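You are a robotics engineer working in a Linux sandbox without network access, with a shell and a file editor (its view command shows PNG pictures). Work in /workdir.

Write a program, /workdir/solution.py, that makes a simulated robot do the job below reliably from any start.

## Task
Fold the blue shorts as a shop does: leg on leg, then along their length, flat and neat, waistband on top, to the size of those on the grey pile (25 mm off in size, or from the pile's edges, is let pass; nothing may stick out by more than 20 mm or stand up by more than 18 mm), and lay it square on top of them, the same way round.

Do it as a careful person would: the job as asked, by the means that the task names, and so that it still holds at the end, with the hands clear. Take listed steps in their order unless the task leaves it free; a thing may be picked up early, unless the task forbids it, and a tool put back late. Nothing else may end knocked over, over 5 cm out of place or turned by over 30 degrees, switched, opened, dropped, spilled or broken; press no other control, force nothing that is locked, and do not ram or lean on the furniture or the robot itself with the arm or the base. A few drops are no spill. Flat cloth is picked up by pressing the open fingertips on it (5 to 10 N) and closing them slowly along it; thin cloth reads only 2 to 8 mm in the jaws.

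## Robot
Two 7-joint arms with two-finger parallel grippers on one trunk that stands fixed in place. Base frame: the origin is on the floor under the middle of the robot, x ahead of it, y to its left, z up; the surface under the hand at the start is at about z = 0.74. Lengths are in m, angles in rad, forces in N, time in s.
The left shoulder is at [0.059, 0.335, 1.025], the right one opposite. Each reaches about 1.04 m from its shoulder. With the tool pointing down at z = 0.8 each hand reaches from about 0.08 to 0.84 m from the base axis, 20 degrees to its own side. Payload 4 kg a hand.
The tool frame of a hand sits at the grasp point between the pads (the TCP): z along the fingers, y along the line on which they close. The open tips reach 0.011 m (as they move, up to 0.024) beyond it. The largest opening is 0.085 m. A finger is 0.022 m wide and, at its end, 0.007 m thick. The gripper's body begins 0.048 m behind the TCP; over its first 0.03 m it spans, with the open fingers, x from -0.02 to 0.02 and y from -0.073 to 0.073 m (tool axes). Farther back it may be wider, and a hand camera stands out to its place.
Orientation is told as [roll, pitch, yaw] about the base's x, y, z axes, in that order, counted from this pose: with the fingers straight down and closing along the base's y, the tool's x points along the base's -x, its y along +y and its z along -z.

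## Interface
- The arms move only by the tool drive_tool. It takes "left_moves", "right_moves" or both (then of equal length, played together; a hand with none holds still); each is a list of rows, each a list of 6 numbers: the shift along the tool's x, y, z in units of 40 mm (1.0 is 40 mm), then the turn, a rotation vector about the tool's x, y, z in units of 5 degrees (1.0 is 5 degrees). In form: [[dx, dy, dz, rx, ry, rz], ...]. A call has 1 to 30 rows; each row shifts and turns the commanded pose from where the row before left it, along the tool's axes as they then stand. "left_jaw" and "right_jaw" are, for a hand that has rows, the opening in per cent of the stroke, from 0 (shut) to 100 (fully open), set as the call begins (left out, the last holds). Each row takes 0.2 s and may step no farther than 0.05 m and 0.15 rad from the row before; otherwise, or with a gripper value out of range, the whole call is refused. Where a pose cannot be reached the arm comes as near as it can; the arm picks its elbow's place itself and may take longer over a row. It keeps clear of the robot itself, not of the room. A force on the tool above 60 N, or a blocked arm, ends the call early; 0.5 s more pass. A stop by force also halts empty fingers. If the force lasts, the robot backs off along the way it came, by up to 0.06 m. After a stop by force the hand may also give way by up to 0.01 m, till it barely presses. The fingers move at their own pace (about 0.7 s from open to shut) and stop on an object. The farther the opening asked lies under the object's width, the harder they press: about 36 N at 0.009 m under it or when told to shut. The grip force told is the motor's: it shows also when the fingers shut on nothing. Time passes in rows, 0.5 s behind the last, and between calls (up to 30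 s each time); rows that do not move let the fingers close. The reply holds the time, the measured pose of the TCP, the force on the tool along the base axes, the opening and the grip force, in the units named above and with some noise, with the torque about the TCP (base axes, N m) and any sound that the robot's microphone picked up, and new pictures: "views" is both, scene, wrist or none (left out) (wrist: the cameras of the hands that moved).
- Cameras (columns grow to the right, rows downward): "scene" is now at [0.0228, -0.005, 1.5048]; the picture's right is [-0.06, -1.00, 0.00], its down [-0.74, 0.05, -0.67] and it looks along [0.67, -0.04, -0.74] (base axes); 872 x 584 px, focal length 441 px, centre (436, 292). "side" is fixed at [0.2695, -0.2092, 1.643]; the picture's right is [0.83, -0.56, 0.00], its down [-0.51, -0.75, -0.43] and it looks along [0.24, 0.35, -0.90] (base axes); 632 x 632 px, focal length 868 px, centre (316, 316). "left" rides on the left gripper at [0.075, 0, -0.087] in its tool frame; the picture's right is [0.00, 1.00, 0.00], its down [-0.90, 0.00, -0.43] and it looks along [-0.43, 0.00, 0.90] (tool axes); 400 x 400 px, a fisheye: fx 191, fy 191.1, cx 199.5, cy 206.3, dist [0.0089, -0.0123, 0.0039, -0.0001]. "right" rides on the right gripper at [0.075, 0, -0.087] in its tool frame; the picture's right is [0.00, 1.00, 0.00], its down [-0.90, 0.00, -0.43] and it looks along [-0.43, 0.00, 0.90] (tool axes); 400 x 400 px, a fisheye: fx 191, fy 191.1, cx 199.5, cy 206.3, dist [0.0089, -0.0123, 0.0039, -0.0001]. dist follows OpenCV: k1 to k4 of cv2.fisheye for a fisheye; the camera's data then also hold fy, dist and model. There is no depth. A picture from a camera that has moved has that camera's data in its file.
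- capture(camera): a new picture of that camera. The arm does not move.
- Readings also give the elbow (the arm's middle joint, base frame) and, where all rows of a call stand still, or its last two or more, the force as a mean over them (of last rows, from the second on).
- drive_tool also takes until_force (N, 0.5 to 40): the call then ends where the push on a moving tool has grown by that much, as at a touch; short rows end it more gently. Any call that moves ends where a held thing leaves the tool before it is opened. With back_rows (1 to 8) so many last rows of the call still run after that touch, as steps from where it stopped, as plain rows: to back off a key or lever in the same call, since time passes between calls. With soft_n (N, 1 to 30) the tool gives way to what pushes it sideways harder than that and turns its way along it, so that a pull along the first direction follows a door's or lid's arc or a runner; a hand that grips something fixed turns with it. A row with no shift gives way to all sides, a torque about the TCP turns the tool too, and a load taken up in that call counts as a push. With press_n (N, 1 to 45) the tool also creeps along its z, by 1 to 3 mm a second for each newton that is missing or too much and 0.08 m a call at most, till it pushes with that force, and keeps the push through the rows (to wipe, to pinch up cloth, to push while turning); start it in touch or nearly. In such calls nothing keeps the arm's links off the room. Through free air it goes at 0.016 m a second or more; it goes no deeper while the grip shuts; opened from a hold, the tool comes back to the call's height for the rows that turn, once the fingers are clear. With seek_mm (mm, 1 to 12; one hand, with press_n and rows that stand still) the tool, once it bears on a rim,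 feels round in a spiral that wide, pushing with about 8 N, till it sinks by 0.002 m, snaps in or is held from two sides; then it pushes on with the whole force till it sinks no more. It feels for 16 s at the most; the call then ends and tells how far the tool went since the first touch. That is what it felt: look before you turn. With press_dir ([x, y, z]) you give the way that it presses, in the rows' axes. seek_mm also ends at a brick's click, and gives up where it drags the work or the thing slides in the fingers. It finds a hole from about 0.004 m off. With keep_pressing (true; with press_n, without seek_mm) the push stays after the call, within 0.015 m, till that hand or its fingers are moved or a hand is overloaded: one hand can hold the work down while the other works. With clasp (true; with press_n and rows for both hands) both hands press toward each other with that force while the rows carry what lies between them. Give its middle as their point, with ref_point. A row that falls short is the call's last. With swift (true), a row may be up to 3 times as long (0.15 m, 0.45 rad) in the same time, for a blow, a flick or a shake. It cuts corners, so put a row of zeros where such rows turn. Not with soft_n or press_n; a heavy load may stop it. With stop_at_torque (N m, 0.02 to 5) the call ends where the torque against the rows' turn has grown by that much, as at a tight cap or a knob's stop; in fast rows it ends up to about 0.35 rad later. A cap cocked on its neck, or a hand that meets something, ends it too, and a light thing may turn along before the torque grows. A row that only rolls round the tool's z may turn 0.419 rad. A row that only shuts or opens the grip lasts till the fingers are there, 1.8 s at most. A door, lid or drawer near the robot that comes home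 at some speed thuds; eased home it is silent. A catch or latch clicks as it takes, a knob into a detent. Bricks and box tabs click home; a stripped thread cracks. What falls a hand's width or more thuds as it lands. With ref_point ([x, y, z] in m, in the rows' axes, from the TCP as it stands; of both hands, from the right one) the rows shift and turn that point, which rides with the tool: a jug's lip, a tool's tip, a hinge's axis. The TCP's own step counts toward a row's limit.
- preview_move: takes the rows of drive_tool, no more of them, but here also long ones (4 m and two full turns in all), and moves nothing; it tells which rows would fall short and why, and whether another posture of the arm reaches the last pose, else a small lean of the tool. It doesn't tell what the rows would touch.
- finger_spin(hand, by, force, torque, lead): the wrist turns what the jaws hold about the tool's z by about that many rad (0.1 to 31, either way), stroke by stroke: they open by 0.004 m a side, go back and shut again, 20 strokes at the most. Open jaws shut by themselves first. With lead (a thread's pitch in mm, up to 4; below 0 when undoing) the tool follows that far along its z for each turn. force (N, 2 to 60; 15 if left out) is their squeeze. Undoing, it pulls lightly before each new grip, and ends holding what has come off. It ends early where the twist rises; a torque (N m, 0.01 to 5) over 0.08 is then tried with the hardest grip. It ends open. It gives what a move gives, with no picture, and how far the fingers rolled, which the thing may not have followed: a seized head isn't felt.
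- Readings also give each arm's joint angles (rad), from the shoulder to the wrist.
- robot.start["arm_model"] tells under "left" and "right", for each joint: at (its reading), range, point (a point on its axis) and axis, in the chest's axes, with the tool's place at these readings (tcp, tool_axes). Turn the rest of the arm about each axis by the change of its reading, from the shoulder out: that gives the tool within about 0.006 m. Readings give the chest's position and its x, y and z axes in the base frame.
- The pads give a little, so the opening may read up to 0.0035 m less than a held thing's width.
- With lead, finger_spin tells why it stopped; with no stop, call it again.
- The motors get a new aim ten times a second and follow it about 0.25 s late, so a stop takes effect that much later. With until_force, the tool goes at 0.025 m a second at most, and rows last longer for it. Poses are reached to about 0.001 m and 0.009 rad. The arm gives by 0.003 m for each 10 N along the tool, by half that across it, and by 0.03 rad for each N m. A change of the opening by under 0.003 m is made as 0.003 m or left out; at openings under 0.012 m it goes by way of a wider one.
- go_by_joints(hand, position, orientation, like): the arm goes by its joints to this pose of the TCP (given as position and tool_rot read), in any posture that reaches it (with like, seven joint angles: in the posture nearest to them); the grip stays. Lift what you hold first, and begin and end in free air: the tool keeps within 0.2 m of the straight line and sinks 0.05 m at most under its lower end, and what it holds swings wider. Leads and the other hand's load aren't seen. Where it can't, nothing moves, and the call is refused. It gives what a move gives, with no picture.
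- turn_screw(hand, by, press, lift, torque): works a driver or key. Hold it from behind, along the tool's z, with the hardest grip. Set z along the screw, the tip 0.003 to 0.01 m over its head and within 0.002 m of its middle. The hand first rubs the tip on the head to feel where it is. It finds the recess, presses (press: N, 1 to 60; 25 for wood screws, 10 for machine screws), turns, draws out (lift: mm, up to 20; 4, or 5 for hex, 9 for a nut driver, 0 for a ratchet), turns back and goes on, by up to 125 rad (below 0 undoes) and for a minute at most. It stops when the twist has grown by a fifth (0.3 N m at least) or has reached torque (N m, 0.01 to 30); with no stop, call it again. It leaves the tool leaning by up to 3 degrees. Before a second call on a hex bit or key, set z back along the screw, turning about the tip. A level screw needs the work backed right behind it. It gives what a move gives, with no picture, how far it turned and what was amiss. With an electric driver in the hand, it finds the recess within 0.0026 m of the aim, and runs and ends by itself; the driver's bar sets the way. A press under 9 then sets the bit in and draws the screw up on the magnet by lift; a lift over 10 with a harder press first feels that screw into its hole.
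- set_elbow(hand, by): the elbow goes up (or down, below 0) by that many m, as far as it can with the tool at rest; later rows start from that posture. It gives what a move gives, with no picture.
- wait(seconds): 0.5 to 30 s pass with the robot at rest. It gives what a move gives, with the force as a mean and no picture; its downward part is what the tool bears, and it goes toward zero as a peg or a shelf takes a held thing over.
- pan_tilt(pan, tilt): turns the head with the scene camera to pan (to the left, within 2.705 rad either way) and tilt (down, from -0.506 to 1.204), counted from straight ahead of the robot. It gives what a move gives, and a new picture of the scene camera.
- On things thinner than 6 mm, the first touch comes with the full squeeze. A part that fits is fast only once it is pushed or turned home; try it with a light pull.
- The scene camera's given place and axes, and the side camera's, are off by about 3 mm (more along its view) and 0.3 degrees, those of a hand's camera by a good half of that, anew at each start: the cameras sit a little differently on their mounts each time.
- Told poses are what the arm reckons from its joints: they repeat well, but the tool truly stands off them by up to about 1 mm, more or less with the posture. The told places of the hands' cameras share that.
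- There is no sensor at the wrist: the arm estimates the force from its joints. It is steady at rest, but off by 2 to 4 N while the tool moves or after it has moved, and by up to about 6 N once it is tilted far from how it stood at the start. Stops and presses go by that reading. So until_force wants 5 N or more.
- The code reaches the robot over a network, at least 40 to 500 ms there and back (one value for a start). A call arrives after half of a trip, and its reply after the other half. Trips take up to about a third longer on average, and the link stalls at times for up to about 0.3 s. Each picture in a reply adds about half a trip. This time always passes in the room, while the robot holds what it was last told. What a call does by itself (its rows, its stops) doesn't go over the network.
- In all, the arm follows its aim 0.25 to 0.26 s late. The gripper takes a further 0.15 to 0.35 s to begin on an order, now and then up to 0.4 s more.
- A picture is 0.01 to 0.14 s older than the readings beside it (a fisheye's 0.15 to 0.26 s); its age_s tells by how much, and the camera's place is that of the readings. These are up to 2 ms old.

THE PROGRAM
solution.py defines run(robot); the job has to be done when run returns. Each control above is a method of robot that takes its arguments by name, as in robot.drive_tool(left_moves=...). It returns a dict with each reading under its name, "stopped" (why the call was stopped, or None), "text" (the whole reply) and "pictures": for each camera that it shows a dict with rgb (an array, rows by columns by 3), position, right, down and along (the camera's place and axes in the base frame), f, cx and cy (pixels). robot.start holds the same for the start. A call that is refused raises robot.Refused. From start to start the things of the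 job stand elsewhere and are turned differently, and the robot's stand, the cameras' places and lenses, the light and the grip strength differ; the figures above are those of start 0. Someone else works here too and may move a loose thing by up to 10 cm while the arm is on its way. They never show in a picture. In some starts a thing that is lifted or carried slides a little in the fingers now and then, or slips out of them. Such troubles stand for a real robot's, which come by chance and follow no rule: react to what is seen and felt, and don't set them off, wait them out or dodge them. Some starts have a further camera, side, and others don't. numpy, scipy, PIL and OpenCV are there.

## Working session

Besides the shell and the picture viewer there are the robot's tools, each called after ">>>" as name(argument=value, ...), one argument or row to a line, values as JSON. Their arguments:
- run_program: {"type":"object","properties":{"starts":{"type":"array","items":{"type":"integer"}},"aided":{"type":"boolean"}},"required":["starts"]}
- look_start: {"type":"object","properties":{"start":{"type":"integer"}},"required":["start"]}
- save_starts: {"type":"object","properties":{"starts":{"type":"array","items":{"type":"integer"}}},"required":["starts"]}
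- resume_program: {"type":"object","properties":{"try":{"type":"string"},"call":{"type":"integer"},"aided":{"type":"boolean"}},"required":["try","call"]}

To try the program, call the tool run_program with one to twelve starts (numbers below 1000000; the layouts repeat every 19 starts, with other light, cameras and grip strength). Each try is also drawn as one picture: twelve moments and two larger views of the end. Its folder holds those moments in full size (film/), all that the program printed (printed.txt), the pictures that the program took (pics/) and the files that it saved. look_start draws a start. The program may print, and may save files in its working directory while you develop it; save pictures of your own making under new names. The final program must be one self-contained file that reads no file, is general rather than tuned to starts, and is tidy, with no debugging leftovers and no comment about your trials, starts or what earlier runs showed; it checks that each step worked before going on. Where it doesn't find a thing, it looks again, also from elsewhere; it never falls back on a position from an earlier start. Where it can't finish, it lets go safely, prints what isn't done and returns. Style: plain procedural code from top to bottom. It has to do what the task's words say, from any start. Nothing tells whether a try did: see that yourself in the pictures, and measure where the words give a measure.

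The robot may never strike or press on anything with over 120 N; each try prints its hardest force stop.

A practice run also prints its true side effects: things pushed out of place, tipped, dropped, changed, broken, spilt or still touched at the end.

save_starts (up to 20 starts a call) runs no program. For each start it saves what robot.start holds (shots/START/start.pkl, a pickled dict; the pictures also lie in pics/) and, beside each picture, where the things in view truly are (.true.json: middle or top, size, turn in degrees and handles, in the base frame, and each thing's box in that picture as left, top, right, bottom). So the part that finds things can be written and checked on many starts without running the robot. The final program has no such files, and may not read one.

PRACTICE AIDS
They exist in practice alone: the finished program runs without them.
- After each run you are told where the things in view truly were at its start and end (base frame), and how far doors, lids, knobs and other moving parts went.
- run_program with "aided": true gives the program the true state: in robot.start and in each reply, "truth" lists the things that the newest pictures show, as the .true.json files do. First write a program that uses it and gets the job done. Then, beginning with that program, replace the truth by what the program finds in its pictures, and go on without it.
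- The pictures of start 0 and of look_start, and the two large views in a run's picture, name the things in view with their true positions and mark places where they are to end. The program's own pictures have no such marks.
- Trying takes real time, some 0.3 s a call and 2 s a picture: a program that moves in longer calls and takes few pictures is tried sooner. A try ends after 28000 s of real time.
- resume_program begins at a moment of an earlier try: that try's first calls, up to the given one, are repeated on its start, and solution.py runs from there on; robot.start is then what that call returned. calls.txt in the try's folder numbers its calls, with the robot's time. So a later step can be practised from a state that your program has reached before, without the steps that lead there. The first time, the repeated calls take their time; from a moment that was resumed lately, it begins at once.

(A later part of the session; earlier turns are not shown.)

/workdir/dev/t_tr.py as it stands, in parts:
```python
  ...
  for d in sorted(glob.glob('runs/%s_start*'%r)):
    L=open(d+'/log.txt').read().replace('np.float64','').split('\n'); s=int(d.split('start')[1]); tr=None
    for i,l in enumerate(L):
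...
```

View /workdir/dev/v.png

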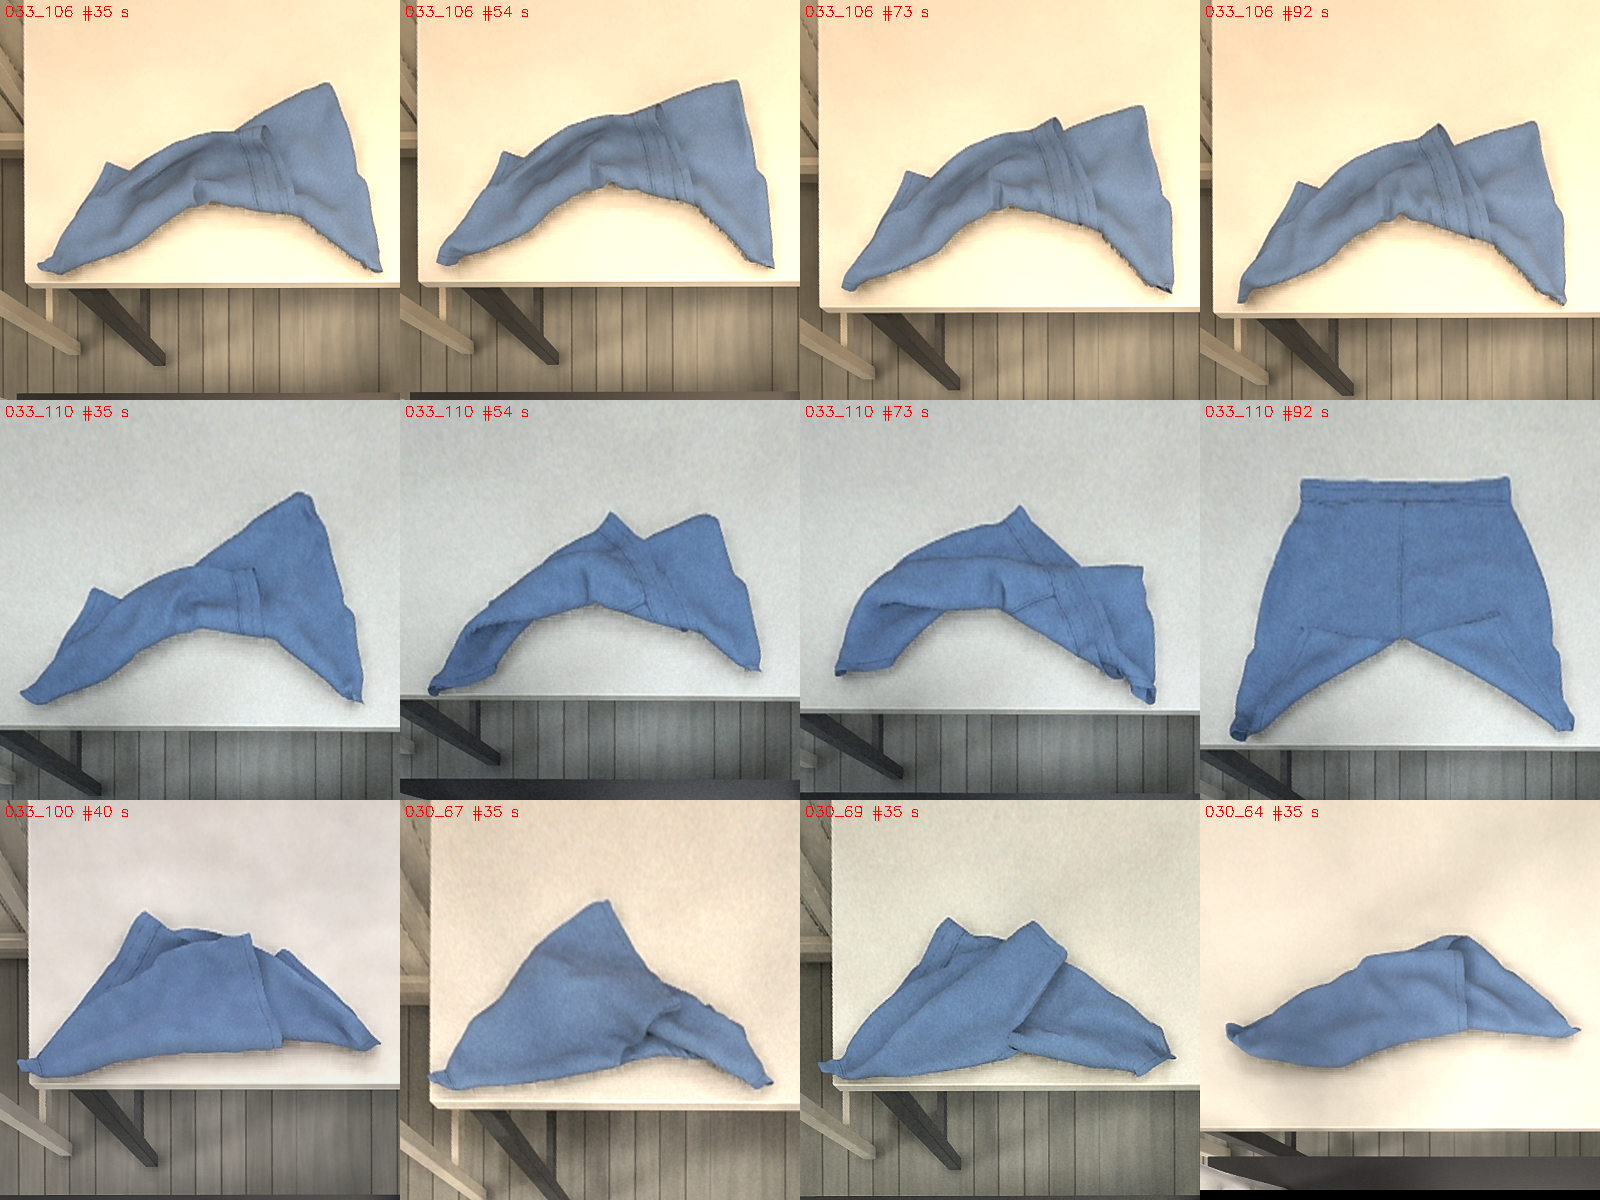

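```bash
cd /workdir; for d in runs/0[23]*_start*; do [ -f $d/log.txt ] || continue; if grep -qE "\] drawn 0\.(0[1-9]|1)" $d/log.txt; then echo "== $d"; grep -E "\] (HALF|drawn|FOLDED|edge)" $d/log.txt | sed 's/np.float64//g' | cut -c1-150 | head -4; fi; done; grep -E "\] (drawn|edge)" runs/033_start105/log.txt runs/030_start67/log.txt | sed 's/np.float64//g' | cut -c1-200; sed -n '/\] drawn/,/FOLDED/p' runs/033_start105/log.txt | sed 's/np.float64//g' | cut -c1-260 | head; cat dev/fake.py | head -80
```

```text
== runs/033_start105
[98|233.4|1944] HALF [0.522, 0.117, 0.033] 0.93 0.118 [[-0.007, -0.298], [0.469, 0.004]]
[105|245.5|2041] edge 0.0 {'left': (-0.004860733182069379), 'right': (-0.010804938271497136)} {'left': (-0.014202967907693521), 'right': (-0.149719826
[105|245.5|2041] drawn 0.02 0.045
[111|263.0|2189] FOLDED [0.935, -0.016, -0.061] 0.781 0.069 [0.271, 0.308]
== runs/033_start108
[87|205.0|1751] HALF [0.385, 0.326, 0.044] 0.839 0.114 [[-0.007, -0.312], [0.471, 0.0]]
[94|216.8|1846] edge 0.0 {'left': (0.016154504281957405), 'right': (-0.0037734405496959787)} {'left': (-0.016547291649895497), 'right': (-0.1425472916
[94|216.8|1846] drawn 0.01 0.032
[100|234.5|1999] FOLDED [0.833, 0.183, 0.049] 0.797 0.07 [0.272, 0.311]
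runs/033_start105/log.txt:[105|245.5|2041] edge 0.0 {'left': (-0.004860733182069379), 'right': (-0.010804938271497136)} {'left': (-0.014202967907693521), 'right': (-0.14971982633164085)}
runs/033_start105/log.txt:[105|245.5|2041] drawn 0.02 0.045
runs/030_start67/log.txt:[144|369.6|3462] edge 0.0 {'left': (-0.0241740670836095), 'right': (-0.01693462016813715)} {'left': (-0.021059234644467288), 'right': (-0.14705923464446727)}
runs/030_start67/log.txt:[144|369.6|3462] drawn 0.0 -0.071
runs/030_start67/log.txt:[162|420.9|3705] edge -0.142 {'left': (-0.14772859563662816), 'right': (-0.13751266709449173)} {'left': (0.11589650675425034), 'right': (-0.10091987407753722)}
[105|245.5|2041] drawn 0.02 0.045
[106|251.4|2123]   drive 25   ('l', [0.959, 0.135, 0.788, 0.781, -0.581, -1.78], [2.4, -3.3, 2.5], 0.0069, [-0.2, -1.5, 1.6]) ('r', [0.966, -0.024, 0.785, 0.942, 0.581, 1.879], [2.8, 2.0, -1.4], 0.0076, [-0.0, -1.2, 1.1])
[107|252.9|2140]   drive 1 left_ja=41 right_j=41  ('l', [0.959, 0.135, 0.788, 0.781, -0.581, -1.78], [2.4, -0.1, 1.3], 0.0347, [-0.2, -1.5, 1.6]) ('r', [0.966, -0.024, 0.785, 0.942, 0.581, 1.879], [4.2, 2.3, 0.7], 0.0343, [-0.0, -1.2, 1.2])
[108|256.9|2182]   drive 9   ('l', [0.981, 0.155, 0.86, 0.859, -0.495, -1.78], [1.8, -1.2, 0.7], 0.0347, [-0.2, -1.2, 1.5]) ('r', [0.985, -0.04, 0.851, 0.999, 0.599, 1.879], [2.9, 0.9, -3.3], 0.0347, [-0.0, -1.3, 1.3])
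[109|260.3|2184]   drive 12 swift=True  ('l', [0.38, 0.57, 1.08, 0.0, 0.0, 0.0], [1.0, -1.5, -1.0], 0.0347, [-1.4, -1.0, 0.3]) ('r', [0.38, -0.57, 1.08, 0.0, 0.0, 0.0], [0.3, -0.6, -0.9], 0.0347, [-1.4, -1.1, 0.3])
[110|260.3|2186] PIC
[110|260.3|2186]    TRUTH 0.781 0.3 [[0.967, -0.139, 0.757], [0.945, -0.165, 0.741], [1.046, -0.039, 0.766], [1.072, -0.019, 0.749]] [1.053, 0.121, 0.753] [[0.84, 0.144, 0.758], [0.792, -0.149, 0.749], [0.942, -0.18, 0.742], [1.069, 0.124, 0.758]]
[111|263.0|2189] PIC
[111|263.0|2189]    TRUTH 0.781 0.3 [[0.967, -0.139, 0.757], [0.945, -0.165, 0.741], [1.046, -0.039, 0.766], [1.072, -0.019, 0.749]] [1.053, 0.121, 0.753] [[0.84, 0.144, 0.758], [0.792, -0.149, 0.749], [0.942, -0.18, 0.742], [1.069, 0.124, 0.758]]
[111|263.0|2189]   drive 9 views=wrist swift=True  ('l', [0.759, 0.069, 1.015, 0.374, -0.142, -0.363], [0.0, -0.8, -0.4], 0.0347, [0.1, -0.8, -0.3])
"""Kinematic stand-in for the robot, to catch Python errors and unreachable poses offline."""
import sys, os, pickle, importlib.util, json
import numpy as np, cv2
from scipy.spatial.transform import Rotation as Rot
def loadsol():
    spec = importlib.util.spec_from_file_location('solution', '/workdir/solution.py'); m = importlib.util.module_from_spec(spec); spec.loader.exec_module(m); return m
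class Fake:
    class Refused(Exception): pass
    def __init__(s, start, pile):
        s.start = pickle.load(open('/workdir/shots/%d/start.pkl' % start, 'rb'))
        s.p = {h: np.array(s.start[h + '_position']) for h in ('left', 'right')}
        s.R = {h: Rot.from_euler('xyz', s.start[h + '_tool_rot']).as_matrix() @ np.diag([-1., 1, -1]) for h in s.p}
        s.w = {h: 0.085 for h in s.p}; s.t = 0; s.pile = pile
    def reply(s):
        r = dict(t=s.t, stopped=None, text='', pictures=dict(s.start['pictures']), truth=[s.pile])
        for h in s.p:
            r[h + '_position'] = s.p[h].tolist(); r[h + '_tool_rot'] = Rot.from_matrix(s.R[h] @ np.diag([-1., 1, -1])).as_euler('xyz').tolist()
            r[h + '_force'] = [0, 0, 0]; r[h + '_gripper_width'] = s.w[h]; r[h + '_joint angles'] = [-1.25, 0.62, -1.3, 1.4, 0.6, 1.6, 0.]
        return r
    def drive_tool(s, swift=False, **kw):
        n = set(); track = {h: [(s.p[h], s.R[h])] for h in s.p}
        for h in s.p:
            rows = kw.get(h + '_moves')
            if rows is None:
                assert h + '_jaw' not in kw; continue
            n.add(len(rows)); assert 1 <= len(rows) <= 30
            for r in rows:
                d, a = np.array(r[:3]) * 0.04, np.radians(5) * np.array(r[3:])
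                k = 3 if swift else 1
                assert np.linalg.norm(d) <= 0.05 * k and np.linalg.norm(a) <= 0.15 * k, (d, a, swift)
                s.p[h] = s.p[h] + s.R[h] @ d; s.R[h] = s.R[h] @ Rot.from_rotvec(a).as_matrix(); track[h].append((s.p[h], s.R[h]))
            if h + '_jaw' in kw: s.w[h] = max(0.004, kw[h + '_jaw'] * 0.00085)
        assert len(n) == 1
        from clear import clearance
        at = lambda h, i: track[h][min(i, len(track[h]) - 1)]
        c = min(clearance({h: at(h, i)[0] for h in s.p}, {h: at(h, i)[1] for h in s.p}) for i in range(max(n) + 1))
        if c[0] < 0.135: open('log.txt', 'a').write('   CLOSE %.3f %s %s\n' % (c[0], {h[0]: np.round(s.p[h], 2).tolist() for h in s.p}, c[1:]))
        s.t += 0.2 * n.pop() + 0.8
        return s.reply()
    def go_by_joints(s, hand, position, orientation, like):
        s.p[hand] = np.array(position); s.R[hand] = Rot.from_euler('xyz', orientation).as_matrix() @ np.diag([-1., 1, -1]); s.t += 2
        return s.reply()
    def pan_tilt(s, pan, tilt): s.t += 1; return s.reply()
    def capture(s, camera): s.t += 0.3; return s.reply()
def polymask(m, P):
    im = np.zeros(m.GX.shape, np.uint8)
    cv2.fillPoly(im, [np.round(np.stack([(m.GY[0, 0] - P[:, 1]) / m.RES, (m.GX[0, 0] - P[:, 0]) / m.RES], -1)).astype(np.int32)], 1)
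    return im > 0
```

```bash
cd /workdir; awk -F'|' '{split($1,a,"["); if (a[2]+0>=141 && a[2]+0<=185) print}' runs/033_start105/log.txt | sed 's/np.float64//g' | grep -vE "PIC|TRUTH" | cut -c1-235 | head -48; for s in 104 96; do grep -E "LOST|tip " runs/033_start$s/log.txt | cut -c1-140; done
```

```text
[141|321.0|2264]   drive 5 views=wrist swift=True  ('r', [0.638, -0.394, 1.07, -0.0, 0.0, -0.102], [-1.0, -0.6, 1.0], 0.0399, [-0.4, -0.8, -0.2])
[141|321.0|2264] pile [0.712, -0.401, 0.305] 0.255 [0.706, -0.403, 0.349]
[141|321.0|2264] GOAL [0.712, -0.401, 0.305] 0.19
[141|321.0|2264] NO SWEEP POSE {'left': array([0.80744709, 0.10229908, 0.74      ]), 'right': array([ 0.79340808, -0.11039962,  0.74      ])} -0.066 0.179 {'left': 0.6, 'right': -0.15}
[141|321.0|2264] LOST lay_on_pile Lost('out of reach')
[143|323.8|2267]   drive 1 left_ja=47 right_j=47  ('l', [0.759, 0.069, 1.015, 0.374, -0.142, -0.363], [1.1, -0.8, 1.4], 0.0396, [0.1, -0.8, -0.3]) ('r', [0.638, -0.394, 1.07, -0.0, 0.0, -0.102], [-1.0, -0.4, 0.9], 0.0399, [-0.4, -0.8, 
[144|325.6|2268]   drive 2   ('l', [0.743, 0.075, 1.101, 0.43, -0.163, -0.363], [0.7, -1.0, 0.0], 0.0396, [0.1, -0.8, -0.2]) ('r', [0.635, -0.394, 1.16, 0.119, -0.012, -0.102], [-0.1, -1.2, -0.7], 0.0399, [-0.3, -0.8, -0.2])
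[145|328.5|2272]   drive 7 swift=True  ('l', [0.38, 0.57, 1.08, 0.0, 0.0, 0.0], [1.2, -1.8, 0.0], 0.0396, [-1.3, -1.0, 0.3]) ('r', [0.38, -0.57, 1.08, 0.0, 0.0, 0.0], [0.1, 0.8, -2.4], 0.0399, [-1.3, -1.0, 0.3])
[146|331.6|2275]   drive 7 right_j=100 swift=True  ('r', [0.669, -0.198, 0.885, 0.165, -0.525, -1.266], [0.6, 0.6, -1.9], 0.0851, [0.8, 0.7, -1.6])
[147|336.8|2283]   drive 23   ('r', [0.755, -0.433, 0.763, 0.021, -0.559, -1.694], [1.0, 2.2, 1.4], 0.0855, [0.3, 0.7, -1.7])
[148|338.5|2286]   drive 5   ('r', [0.76, -0.388, 0.892, 0.082, -0.558, -1.694], [-0.1, 0.9, -1.7], 0.0851, [0.4, 0.7, -1.7])
[149|341.7|2289]   drive 9 swift=True  ('r', [0.38, -0.57, 1.08, 0.0, 0.0, 0.0], [0.3, 0.9, -3.0], 0.0851, [-1.4, -1.1, 0.3])
[151|343.7|2292]   drive 4 views=wrist swift=True  ('r', [0.63, -0.566, 1.066, 0.046, -0.019, -0.385], [-0.7, 0.8, -1.7], 0.0851, [-0.6, -0.7, -0.2])
[152|344.9|2294]   drive 2 views=wrist swift=True  ('r', [0.63, -0.566, 1.066, 0.046, -0.019, -0.385], [0.6, 0.4, -3.5], 0.0851, [-0.6, -0.7, -0.2])
[152|344.9|2295] pile [0.719, -0.597, -0.079] 0.315 [0.712, -0.598, -0.07]
[152|344.9|2295] BACK [0.004, 0.005] 0.044 0.328 0.035 [0.211, 0.263]
[153|346.8|2297]   drive 3 swift=True  ('r', [0.38, -0.57, 1.08, 0.0, 0.0, 0.0], [1.4, -0.8, -2.0], 0.0851, [-1.4, -1.0, 0.3])
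[154|346.8|2298] STATE 0 2 0.073 [0.793, -0.015, -0.416] 0.461 0.382
[155|351.6|2304]   drive 11 views=wrist left_ja=53 swift=True  ('l', [0.816, -0.136, 0.851, 0.96, 0.016, 0.017], [0.9, -1.4, 1.0], 0.0449, [0.7, -0.3, -1.5])
[155|351.6|2304] pinch ('left', [0.812, -0.154], [0.795, -0.149])
[156|353.0|2309]   drive 3   ('l', [0.801, -0.131, 0.768, 0.84, 0.011, 0.013], [1.5, 0.3, 6.5], 0.0452, [0.7, -0.3, -1.5])
[157|354.0|2316]   drive 2 press_n=7  ('l', [0.805, -0.129, 0.766, 0.845, 0.018, 0.011], [-0.5, -0.1, 9.2], 0.0452, [0.7, -0.3, -1.5])
[158|356.0|2332]   drive 1 press_n=7 left_ja=0  ('l', [0.808, -0.13, 0.768, 0.843, 0.011, 0.009], [1.0, -1.6, 10.5], 0.0043, [0.7, -0.3, -1.5])
[159|360.6|2382]   drive 20 swift=True  ('l', [0.647, -0.3, 1.449, 1.071, -1.162, -0.104], [2.0, -1.7, -3.5], 0.0043, [0.6, -0.7, -1.3])
[159|360.6|2382] HANG 1.46 0.7
[160|365.2|2413]   drive 20   ('l', [0.66, 0.384, 0.964, 0.0, 0.0, -0.219], [1.7, -1.9, -2.0], 0.0043, [-0.4, -1.0, -0.1])
[161|365.2|2415] tip [0.658, -0.089] 0.472
[162|366.8|2426]   drive 3 swift=True  ('l', [0.66, 0.214, 0.824, 0.0, 0.0, -0.219], [0.6, -0.5, -0.4], 0.004, [-0.2, -0.9, -0.4])
[163|368.2|2435]   drive 1 left_ja=47  ('l', [0.66, 0.214, 0.824, 0.0, 0.0, -0.219], [0.9, -0.4, 0.0], 0.0399, [-0.2, -0.9, -0.4])
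[164|370.0|2447]   drive 2   ('l', [0.66, 0.214, 0.914, 0.0, 0.0, -0.219], [0.3, -1.1, 0.5], 0.0399, [-0.2, -0.9, -0.4])
[165|371.8|2452]   drive 5 views=wrist left_ja=53 swift=True  ('l', [0.652, -0.076, 0.853, 0.052, -0.108, -1.12], [1.0, -1.3, 0.1], 0.0452, [0.4, -1.0, 0.3])
[165|371.8|2453] pinch ('left', [0.658, -0.089], [0.644, -0.083])
[166|373.1|2457]   drive 3   ('l', [0.637, -0.068, 0.767, 0.017, -0.036, -1.12], [1.3, -1.1, 1.9], 0.0452, [0.4, -1.0, 0.2])
[167|374.1|2465]   drive 2 press_n=7  ('l', [0.636, -0.069, 0.765, 0.018, -0.041, -1.116], [0.5, -0.7, 5.4], 0.0452, [0.4, -1.0, 0.2])
[168|377.4|2496]   drive 1 press_n=7 left_ja=0  ('l', [0.637, -0.07, 0.768, 0.018, -0.043, -1.112], [1.6, -1.7, 7.6], 0.0033, [0.4, -1.0, 0.2])
[169|381.5|2529]   drive 16 swift=True  ('l', [0.643, -0.299, 1.46, 1.078, -1.169, -0.666], [4.0, -1.0, -4.2], 0.0033, [0.6, -0.8, -0.8])
[169|381.5|2529] HANG 1.46 0.7
[170|386.9|2561]   drive 20   ('l', [0.66, 0.384, 0.964, 0.0, 0.0, -0.219], [0.9, -2.0, -0.4], 0.0033, [-0.4, -1.0, -0.1])
[171|386.9|2564] tip [0.569, -0.181] 0.571
[172|389.1|2576]   drive 7 views=wrist right_j=53 swift=True  ('r', [0.576, -0.164, 0.852, 0.0, 0.0, 1.174], [-0.7, -0.1, -1.6], 0.0452, [-0.2, -1.0, 0.3])
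[172|389.1|2576] pinch ('right', [0.569, -0.181], [0.548, -0.181])
[173|390.4|2582]   drive 3   ('r', [0.555, -0.164, 0.767, 0.0, 0.0, 1.174], [-1.4, -0.6, 2.3], 0.0452, [-0.2, -0.9, 0.2])
[174|391.4|2587]   drive 2 press_n=7  ('r', [0.549, -0.162, 0.763, -0.009, 0.002, 1.178], [-1.4, -1.2, 5.2], 0.0452, [-0.2, -0.9, 0.2])
[175|393.4|2596]   drive 1 press_n=7 right_j=0  ('r', [0.55, -0.162, 0.766, -0.002, 0.008, 1.182], [0.2, 1.0, 7.1], 0.0036, [-0.2, -0.9, 0.2])
[176|398.3|2623]   drive 15 swift=True  ('l', [1.001, 0.387, 1.245, 1.378, 0.076, -0.121], [1.8, -2.2, -0.5], 0.0033, [-0.3, -0.8, -0.4]) ('r', [1.004, -0.143, 1.233, 1.429, 0.283, 1.285], [2.5, 1.6, -4.2], 0.0036, [0.0, -0.7, 0.2])
[176|398.3|2623] HANG 1.24 0.515
[177|399.5|2630]   drive 3   ('l', [1.001, 0.402, 1.245, 1.377, 0.098, -0.121], [1.8, -1.6, 0.8], 0.0033, [-0.3, -0.8, -0.5]) ('r', [1.001, -0.161, 1.242, 1.446, 0.267, 1.28], [4.0, 2.0, -3.1], 0.0036, [0.0, -0.6, 0.1])
[178|400.7|2636]   drive 3   ('l', [1.001, 0.404, 1.245, 1.376, 0.101, -0.121], [1.7, -2.8, 0.3], 0.0033, [-0.3, -0.8, -0.5]) ('r', [1.001, -0.163, 1.243, 1.417, 0.258, 1.28], [2.8, 1.5, -2.8], 0.0036, [-0.0, -0.7, 0.3])
[13| 34.7| 338] tip [0.493, 0.406] 0.337
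[23| 56.5| 731] tip [0.678, 0.192] 0.575
[82|193.5|1661] LOST fold_length Spoiled('the side seam has flopped over')
[94|214.7|1789] tip [0.605, 0.202] 0.549
[104|237.7|2000] tip [0.553, 0.23] 0.514
[13| 39.2| 344] tip [0.504, 0.056] 0.36
[23| 63.1| 728] tip [0.543, -0.137] 0.555
[56|135.6|1289] LOST fold_length Spoiled('the side seam has flopped over')
[68|163.4|1444] tip [0.548, -0.011] 0.431
[78|187.0|1614] tip [0.535, -0.168] 0.586
```

```bash
cd /workdir/dev; ls; wc -l dbg.py p1.py p2.py p3.py; cat mk.sh; cat dbg.py; cat p1.py
```

```text
abs.py
base.py
cam.py
clear.py
dbg.py
dry.py
dry0.py
e1.py
e2.py
e3.py
e4.py
e5.py
e6.py
e7.py
e_arm.py
ed.py
ends.py
fake.py
faults.py
lays.py
lg.sh
lib0.py
lib1.py
lib2.py
lib3.py
lim.py
m1.png
m2.png
marks.py
mk.sh
mont.py
motion.py
old2_p2.py
old2_p3.py
old3_p1.py
old3_p2.py
old3_p3.py
old4_p1.py
old4_p2.py
old4_p3.py
old5_p1.py
old5_p2.py
old5_p3.py
old6_p1.py
old6_p2.py
old6_p3.py
old7_p1.py
old7_p2.py
old7_p3.py
old_p1.py
old_p2.py
old_p3.py
p1.py
p2.py
p3.py
pick.py
queue.json
seq.py
side.py
side2.py
stage.py
t_col.py
t_col2.py
t_dark.py
t_dry.py
t_e5.py
t_far.py
t_fit.py
t_flat.py
t_half.py
t_hips.py
t_lays.py
t_mask.py
t_mask2.py
t_mid.py
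t_ops.py
t_pile.py
t_pile2.py
t_pile3.py
t_pile4.py
t_rel.py
t_table.py
t_tr.py
t_x.py
t_x3.py
v.png
v1.png
v2.png
v3.png
wr.py
x1.py
x2.py
x3.py
x4.py
x5.py
x6.py
x7.py
   26 dbg.py
  239 p1.py
  430 p2.py
  393 p3.py
 1088 total
#!/bin/bash
# mk.sh EXTRA...: solution.py from the parts, and extra files after them
cd /workdir; cat dev/dbg.py dev/p1.py dev/p2.py dev/p3.py > solution.py
for f in "$@"; do echo >> solution.py; cat dev/$f >> solution.py; done
python3 -c "import ast;ast.parse(open('/workdir/solution.py').read())"
import os, time
T0 = time.time()

def say(*a):
    with open('log.txt', 'a') as f:
        print('[%d|%5.1f|%4.0f]' % (STATE.get('n', 0), STATE.get('t', 0), time.time() - T0), *[np.round(np.asarray(x, float), 3).tolist() if isinstance(x, (np.ndarray, float, np.floating)) else x for x in a], file=f)

def log_reply(r):
    STATE['n'] = STATE.get('n', -1) + 1
    if r.get('pictures'):
        say('PIC')
        for o in r.get('truth') or []:
            if 'blue' in o['name']: STATE['T'] = o; say('   TRUTH', o['top_z'], o['lies_open'], o['own_corners'], o['neck'], o['corners'])
            if 'grey' in o['name'] and o['centre'][2] > 0.756: STATE['P'] = np.array([*o['centre'][:2], np.radians(o['yaw'] + 90)])

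def log_drive(r, poses, kw):
    say('  drive', len(list(poses.values())[0]), ' '.join('%s=%s' % (k[:7], v if isinstance(v, (str, bool, list)) else round(v)) for k, v in kw.items()), r['stopped'] or '', *[(h[0], np.round(AIM[h], 3).tolist(), r[h + '_force'], r[h + '_gripper_width'], np.round(r[h + '_joint angles'], 1)[[0, 2, 6]].tolist()) for h in poses])
    for l in r['text'].split('\n'):
        if 'reach' in l or 'sound' in l or 'clear' in l or 'short by' in l: say('     !', l)

class Done(Exception):
    pass

def start_number():
    return int(os.getcwd().split('start')[-1])
V = {}
import cv2
import numpy as np
from scipy.ndimage import map_coordinates
from scipy.optimize import minimize
from scipy.spatial.transform import Rotation as Rot

HANDS = ('left', 'right')
SIDE = {'left': 1., 'right': -1.}
SHOULDER = {'left': np.array([0.059, 0.335, 1.025]), 'right': np.array([0.059, -0.335, 1.025])}
HEAD = np.array([0.02, 0., 1.5])
DOWN = np.diag([1., -1., -1.])
TABLE_Z = 0.74
PILE_Z = TABLE_Z + 0.032
HANG = 0.27     # the height over the pile at which the folded shorts are carried
FOLD_TILT = {'left': 0.6, 'right': -0.15}
LAST_RESTART = 1000     # after this time the work is not begun afresh
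TIME_LIMIT = 1400

# Outlines run clockwise. The shorts' frame: origin in the middle of the waistband, legs along +x.
MIRROR = np.array([1, -1])
SEAM = np.array([(0, .178), (.04, .18), (.10, .212), (.18, .245), (.27, .272), (.455, .305)])
INSEAM = np.array([(.455, .045), (.31, .027), (.282, .016), (.27, 0)])
HIPS = np.vstack([SEAM[4::-1] * MIRROR, SEAM[:5]])
HALF = np.vstack([[(0, 0)], INSEAM[::-1] * MIRROR, SEAM[::-1] * MIRROR, [(0, 0)]])
# Folded shorts about their middle: waistband at +x, the fold across the legs at -x, the seat at +y.
FOLDED = np.array([(.136, .155), (.131, -.045), (.086, -.047), (.064, -.06), (.062, -.136), (.046, -.153),
                   (-.10, -.139), (-.136, -.123), (-.135, .156), (.136, .155)])
SIZE = np.array([0.278, 0.315])

# Pictures are mapped onto this grid, a view from straight above.
CELL = 0.002
GX, GY = np.meshgrid(np.arange(1.3, 0.0, -CELL), np.arange(1.0, -1.1, -CELL), indexing='ij')
GRID = np.stack([GX, GY], -1)

STATE = {}      # the newest readings
AIM = {}        # each hand's commanded pose: x, y, z, lean toward x, lean toward y, yaw
HELD = set()    # the hands that hold cloth
ROOM = {}       # the table's and the pile's places
COUNT = {'draws': 0, 'lays': 0}


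class Lost(Exception):
    """A step did not work."""


class Spoiled(Lost):
    """The shorts do not lie as the step needs them."""


class Hopeless(Lost):
    """Trying again would not help."""


# ---------------------------------------------------------------- plane geometry

def unit(v):
    v = np.asarray(v, float)
    return v / (np.linalg.norm(v, axis=-1, keepdims=True) + 1e-12)


def heading(a):
    return np.stack([np.cos(a), np.sin(a)], -1)


def angle(v):
    return np.arctan2(v[..., 1], v[..., 0])


def wrap(a):
    return (a + np.pi) % (2 * np.pi) - np.pi


def turned(P, a):
    return np.asarray(P) @ np.array([heading(a), heading(a + np.pi / 2)])


def placed(P, pose):
    return turned(P, pose[2]) + pose[:2]


def local(P, pose):
    return turned(np.asarray(P) - pose[:2], -pose[2])


def on_arc(a, b, s):
    """The pose a share s of the way from a to b, turning evenly."""
    turn = wrap(b[2] - a[2])
    chord = turned(b[:2] - a[:2], (s - 1) * turn / 2) * s * np.sinc(s * turn / (2 * np.pi)) / np.sinc(turn / (2 * np.pi))
    return a + [*chord, s * turn]


def on_table(u, v):
    """The point u away from the robot and v to its left, along the table's edges."""
    return turned([u, v], ROOM['turn'])


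def extreme(P, direction):
    s = P @ heading(direction)
    return P[s > s.max() - 0.004].mean(0)


def outward(P, p):
    """The direction in which the tip p of the point set P points."""
    return angle(p - P[np.linalg.norm(P - p, axis=1) < 0.05].mean(0))


def filled(P, p):
    """How much of a small circle round p the point set P fills: a quarter at a square corner."""
    return (np.linalg.norm(P - p, axis=1) < 0.045).sum() * CELL ** 2 / (np.pi * 0.045 ** 2)


def bounds(P):
    return np.percentile(P, [0.1, 99.9], axis=0)


def inside(outline, p):
    """How far p lies inside the outline; below zero outside."""
    return cv2.pointPolygonTest(outline.astype(np.float32), (float(p[0]), float(p[1])), True)


def floor(p):
    """The height of what bears the cloth at p."""
    return PILE_Z if inside(FOLDED, local(p[:2], ROOM['pile'])) > -0.025 else TABLE_Z


# ---------------------------------------------------------------- seeing

def project(c, P):
    d = np.asarray(P, float) - c['position']
    x, y, z = d @ c['right'], d @ c['down'], d @ c['along']
    if c.get('model') == 'fisheye':
        r = np.hypot(x, y) + 1e-12
        t, k = np.arctan2(r, z), c['dist']
        s = t * (1 + k[0] * t ** 2 + k[1] * t ** 4 + k[2] * t ** 6 + k[3] * t ** 8) / r
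        return np.stack([c['cx'] + c['f'] * x * s, c['cy'] + c['fy'] * y * s], -1)
    z = np.maximum(z, 1e-6)
    return np.stack([c['cx'] + c['f'] * x / z, c['cy'] + c['f'] * y / z], -1)


def from_above(c, z, image=None, border=0):
    px = project(c, np.dstack([GRID, np.full_like(GX, z)])).astype(np.float32)
    return cv2.remap(c['rgb'] if image is None else image, px[..., 0], px[..., 1], cv2.INTER_LINEAR, borderValue=border)


def sample(image, P):
    return map_coordinates(image, [(GX[0, 0] - P[..., 0]) / CELL, (GY[0, 0] - P[..., 1]) / CELL], order=1, mode='nearest')


def area(mask):
    return mask.sum() * CELL ** 2


def blue(c, z):
    """Where the view from above is blue, once the brightest parts of the picture are taken for white."""
    pixels = c['rgb'].reshape(-1, 3)
    white = np.median(pixels[pixels[:, 1] >= np.percentile(pixels[:, 1], 85)], axis=0) + 1
    r, g, b = cv2.split(cv2.GaussianBlur(from_above(c, z), (0, 0), 0.8) * (white.mean() / white))
    return ((b - r) / (b + r + 12) > 0.165) & ((b - g) / (b + g + 12) > 0.06)


def shorts_mask(c, z=TABLE_Z + 0.006):
    """Where the shorts lie: the largest blue patch, and those that a finger in the view may have cut off from it."""
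    m = cv2.morphologyEx(blue(c, z).astype(np.uint8), cv2.MORPH_OPEN, np.ones((3, 3), np.uint8))
    n, labels = cv2.connectedComponents(cv2.dilate(m, np.ones((31, 31), np.uint8)))
    return (m > 0) & (labels == np.argmax(np.bincount(labels[m > 0], minlength=n)))


def edge_points(outline):
    """Points along an outline, and their outward normals."""
    P, N = [], []
    for a, b in zip(outline[:-1], outline[1:]):
        n = max(1, round(np.linalg.norm(b - a) / 0.01))
        P += [a + (b - a) * (i + 0.5) / n for i in range(n)]
        N += [turned(unit(b - a), np.pi / 2)] * n
    return np.array(P), np.array(N)


def fit(image, outline, around, span, reach=0.015):
    """The pose at which the image is brightest inside the outline and darkest outside, and that contrast."""
    P, N = edge_points(outline)
    mid = P.mean(0)
    image = image.astype(np.float32)
    coarse = cv2.GaussianBlur(image, (0, 0), 3)[::4, ::4]
    best = (-np.inf,)
    for a in around + np.radians(np.arange(-span, span + 1, 5)):
        kernel = np.zeros((121, 121), np.float32)
        for sign in (1, -1):
            i, j = np.round(60 - turned(P - mid - sign * reach * N, a) / (4 * CELL)).astype(int).T
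            np.add.at(kernel, (i, j), sign / len(P))
        match = cv2.filter2D(coarse, -1, kernel, borderType=cv2.BORDER_REPLICATE)
        i, j = np.unravel_index(match.argmax(), match.shape)
        best = max(best, (match[i, j], *GRID[4 * i, 4 * j], a))
    soft = cv2.GaussianBlur(image, (0, 0), 2)

    def contrast(x, d):
        return sample(soft, placed(P - mid - d * N, x)) - sample(soft, placed(P - mid + d * N, x))

    simplex = best[1:] + np.vstack([np.zeros(3), np.diag([.008, .008, .04])])
    x = minimize(lambda x: -np.mean([contrast(x, k * reach) for k in (.25, .6, 1)]), simplex[0], method='Nelder-Mead',
                 options={'initial_simplex': simplex, 'xatol': 3e-4}).x
    return np.array([*placed(-mid, x), x[2]]), contrast(x, max(reach, 0.008))


def find_table(c, heap):
    """The table's turn, and where its near and its left edge lie."""
    grey = np.log(cv2.GaussianBlur(c['rgb'].astype(np.float32).mean(2), (0, 0), 1.2) + 8)
    edges = np.hypot(cv2.Sobel(grey, cv2.CV_32F, 1, 0), cv2.Sobel(grey, cv2.CV_32F, 0, 1)) / 8
    edges, grey = from_above(c, TABLE_Z, edges, 1.), from_above(c, TABLE_Z, grey)
    ring = abs(np.linalg.norm(GRID - heap, axis=2) - 0.2) < 0.04
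    plain = (edges < 0.018) & (grey > np.percentile(grey[ring], 70) - 0.55)
    n, labels = cv2.connectedComponents(cv2.morphologyEx(plain.astype(np.uint8), cv2.MORPH_OPEN, np.ones((7, 7), np.uint8)), connectivity=4)
    top = labels == 1 + np.argmax(np.bincount(labels[ring], minlength=n)[1:])
    soft = cv2.GaussianBlur(top.astype(np.float32), (0, 0), 3)
    rim = top & ~cv2.erode(top.astype(np.uint8), np.ones((3, 3), np.uint8)).astype(bool)
    P, N = GRID[rim], -unit(np.dstack([cv2.Sobel(soft, cv2.CV_32F, 0, 1), cv2.Sobel(soft, cv2.CV_32F, 1, 0)])[rim])

    def line(inward, least):
        n = heading(inward)
        votes, at = np.histogram((P - heap)[N @ n > 0.9] @ n, np.arange(-1.2, -least, 0.004))
        votes = np.convolve(votes, [1, 2, 1], 'same')
        return votes.max(), at[votes.argmax()] + 0.002 + heap @ n

    turn = max(np.radians(np.arange(-70, 70, 0.5)), key=lambda a: line(a, 0.1)[0])
    return {'turn': turn, 'near': line(turn, 0.1)[1], 'left': -line(turn - np.pi / 2, 0.25)[1]}


def find_pile(c):
    """The pose of the grey pile in this picture, and how clearly it shows."""
    rgb = from_above(c, PILE_Z - 0.01)
    grey = np.log(rgb.astype(np.float32).mean(2) + 8)
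    U = turned(GRID, -ROOM['turn'])
    seen = (abs(U[..., 0] - ROOM['near'] - 0.37) < 0.36) & (abs(U[..., 1] - ROOM['left'] + 0.75) < 0.73) & (rgb.max(2) > 0) & ~blue(c, PILE_Z - 0.01)
    if not seen.any():
        return None, 0.
    dark = np.median(grey[seen]) - grey
    pose, contrast = fit(np.where(seen & (dark < 1.3), np.clip(dark, -0.3, 0.8), 0), FOLDED, ROOM['turn'], 50, 0.006)
    say('pile', pose, np.percentile(contrast, 30), STATE.get('P'))
    return pose, np.percentile(contrast, 30)
```

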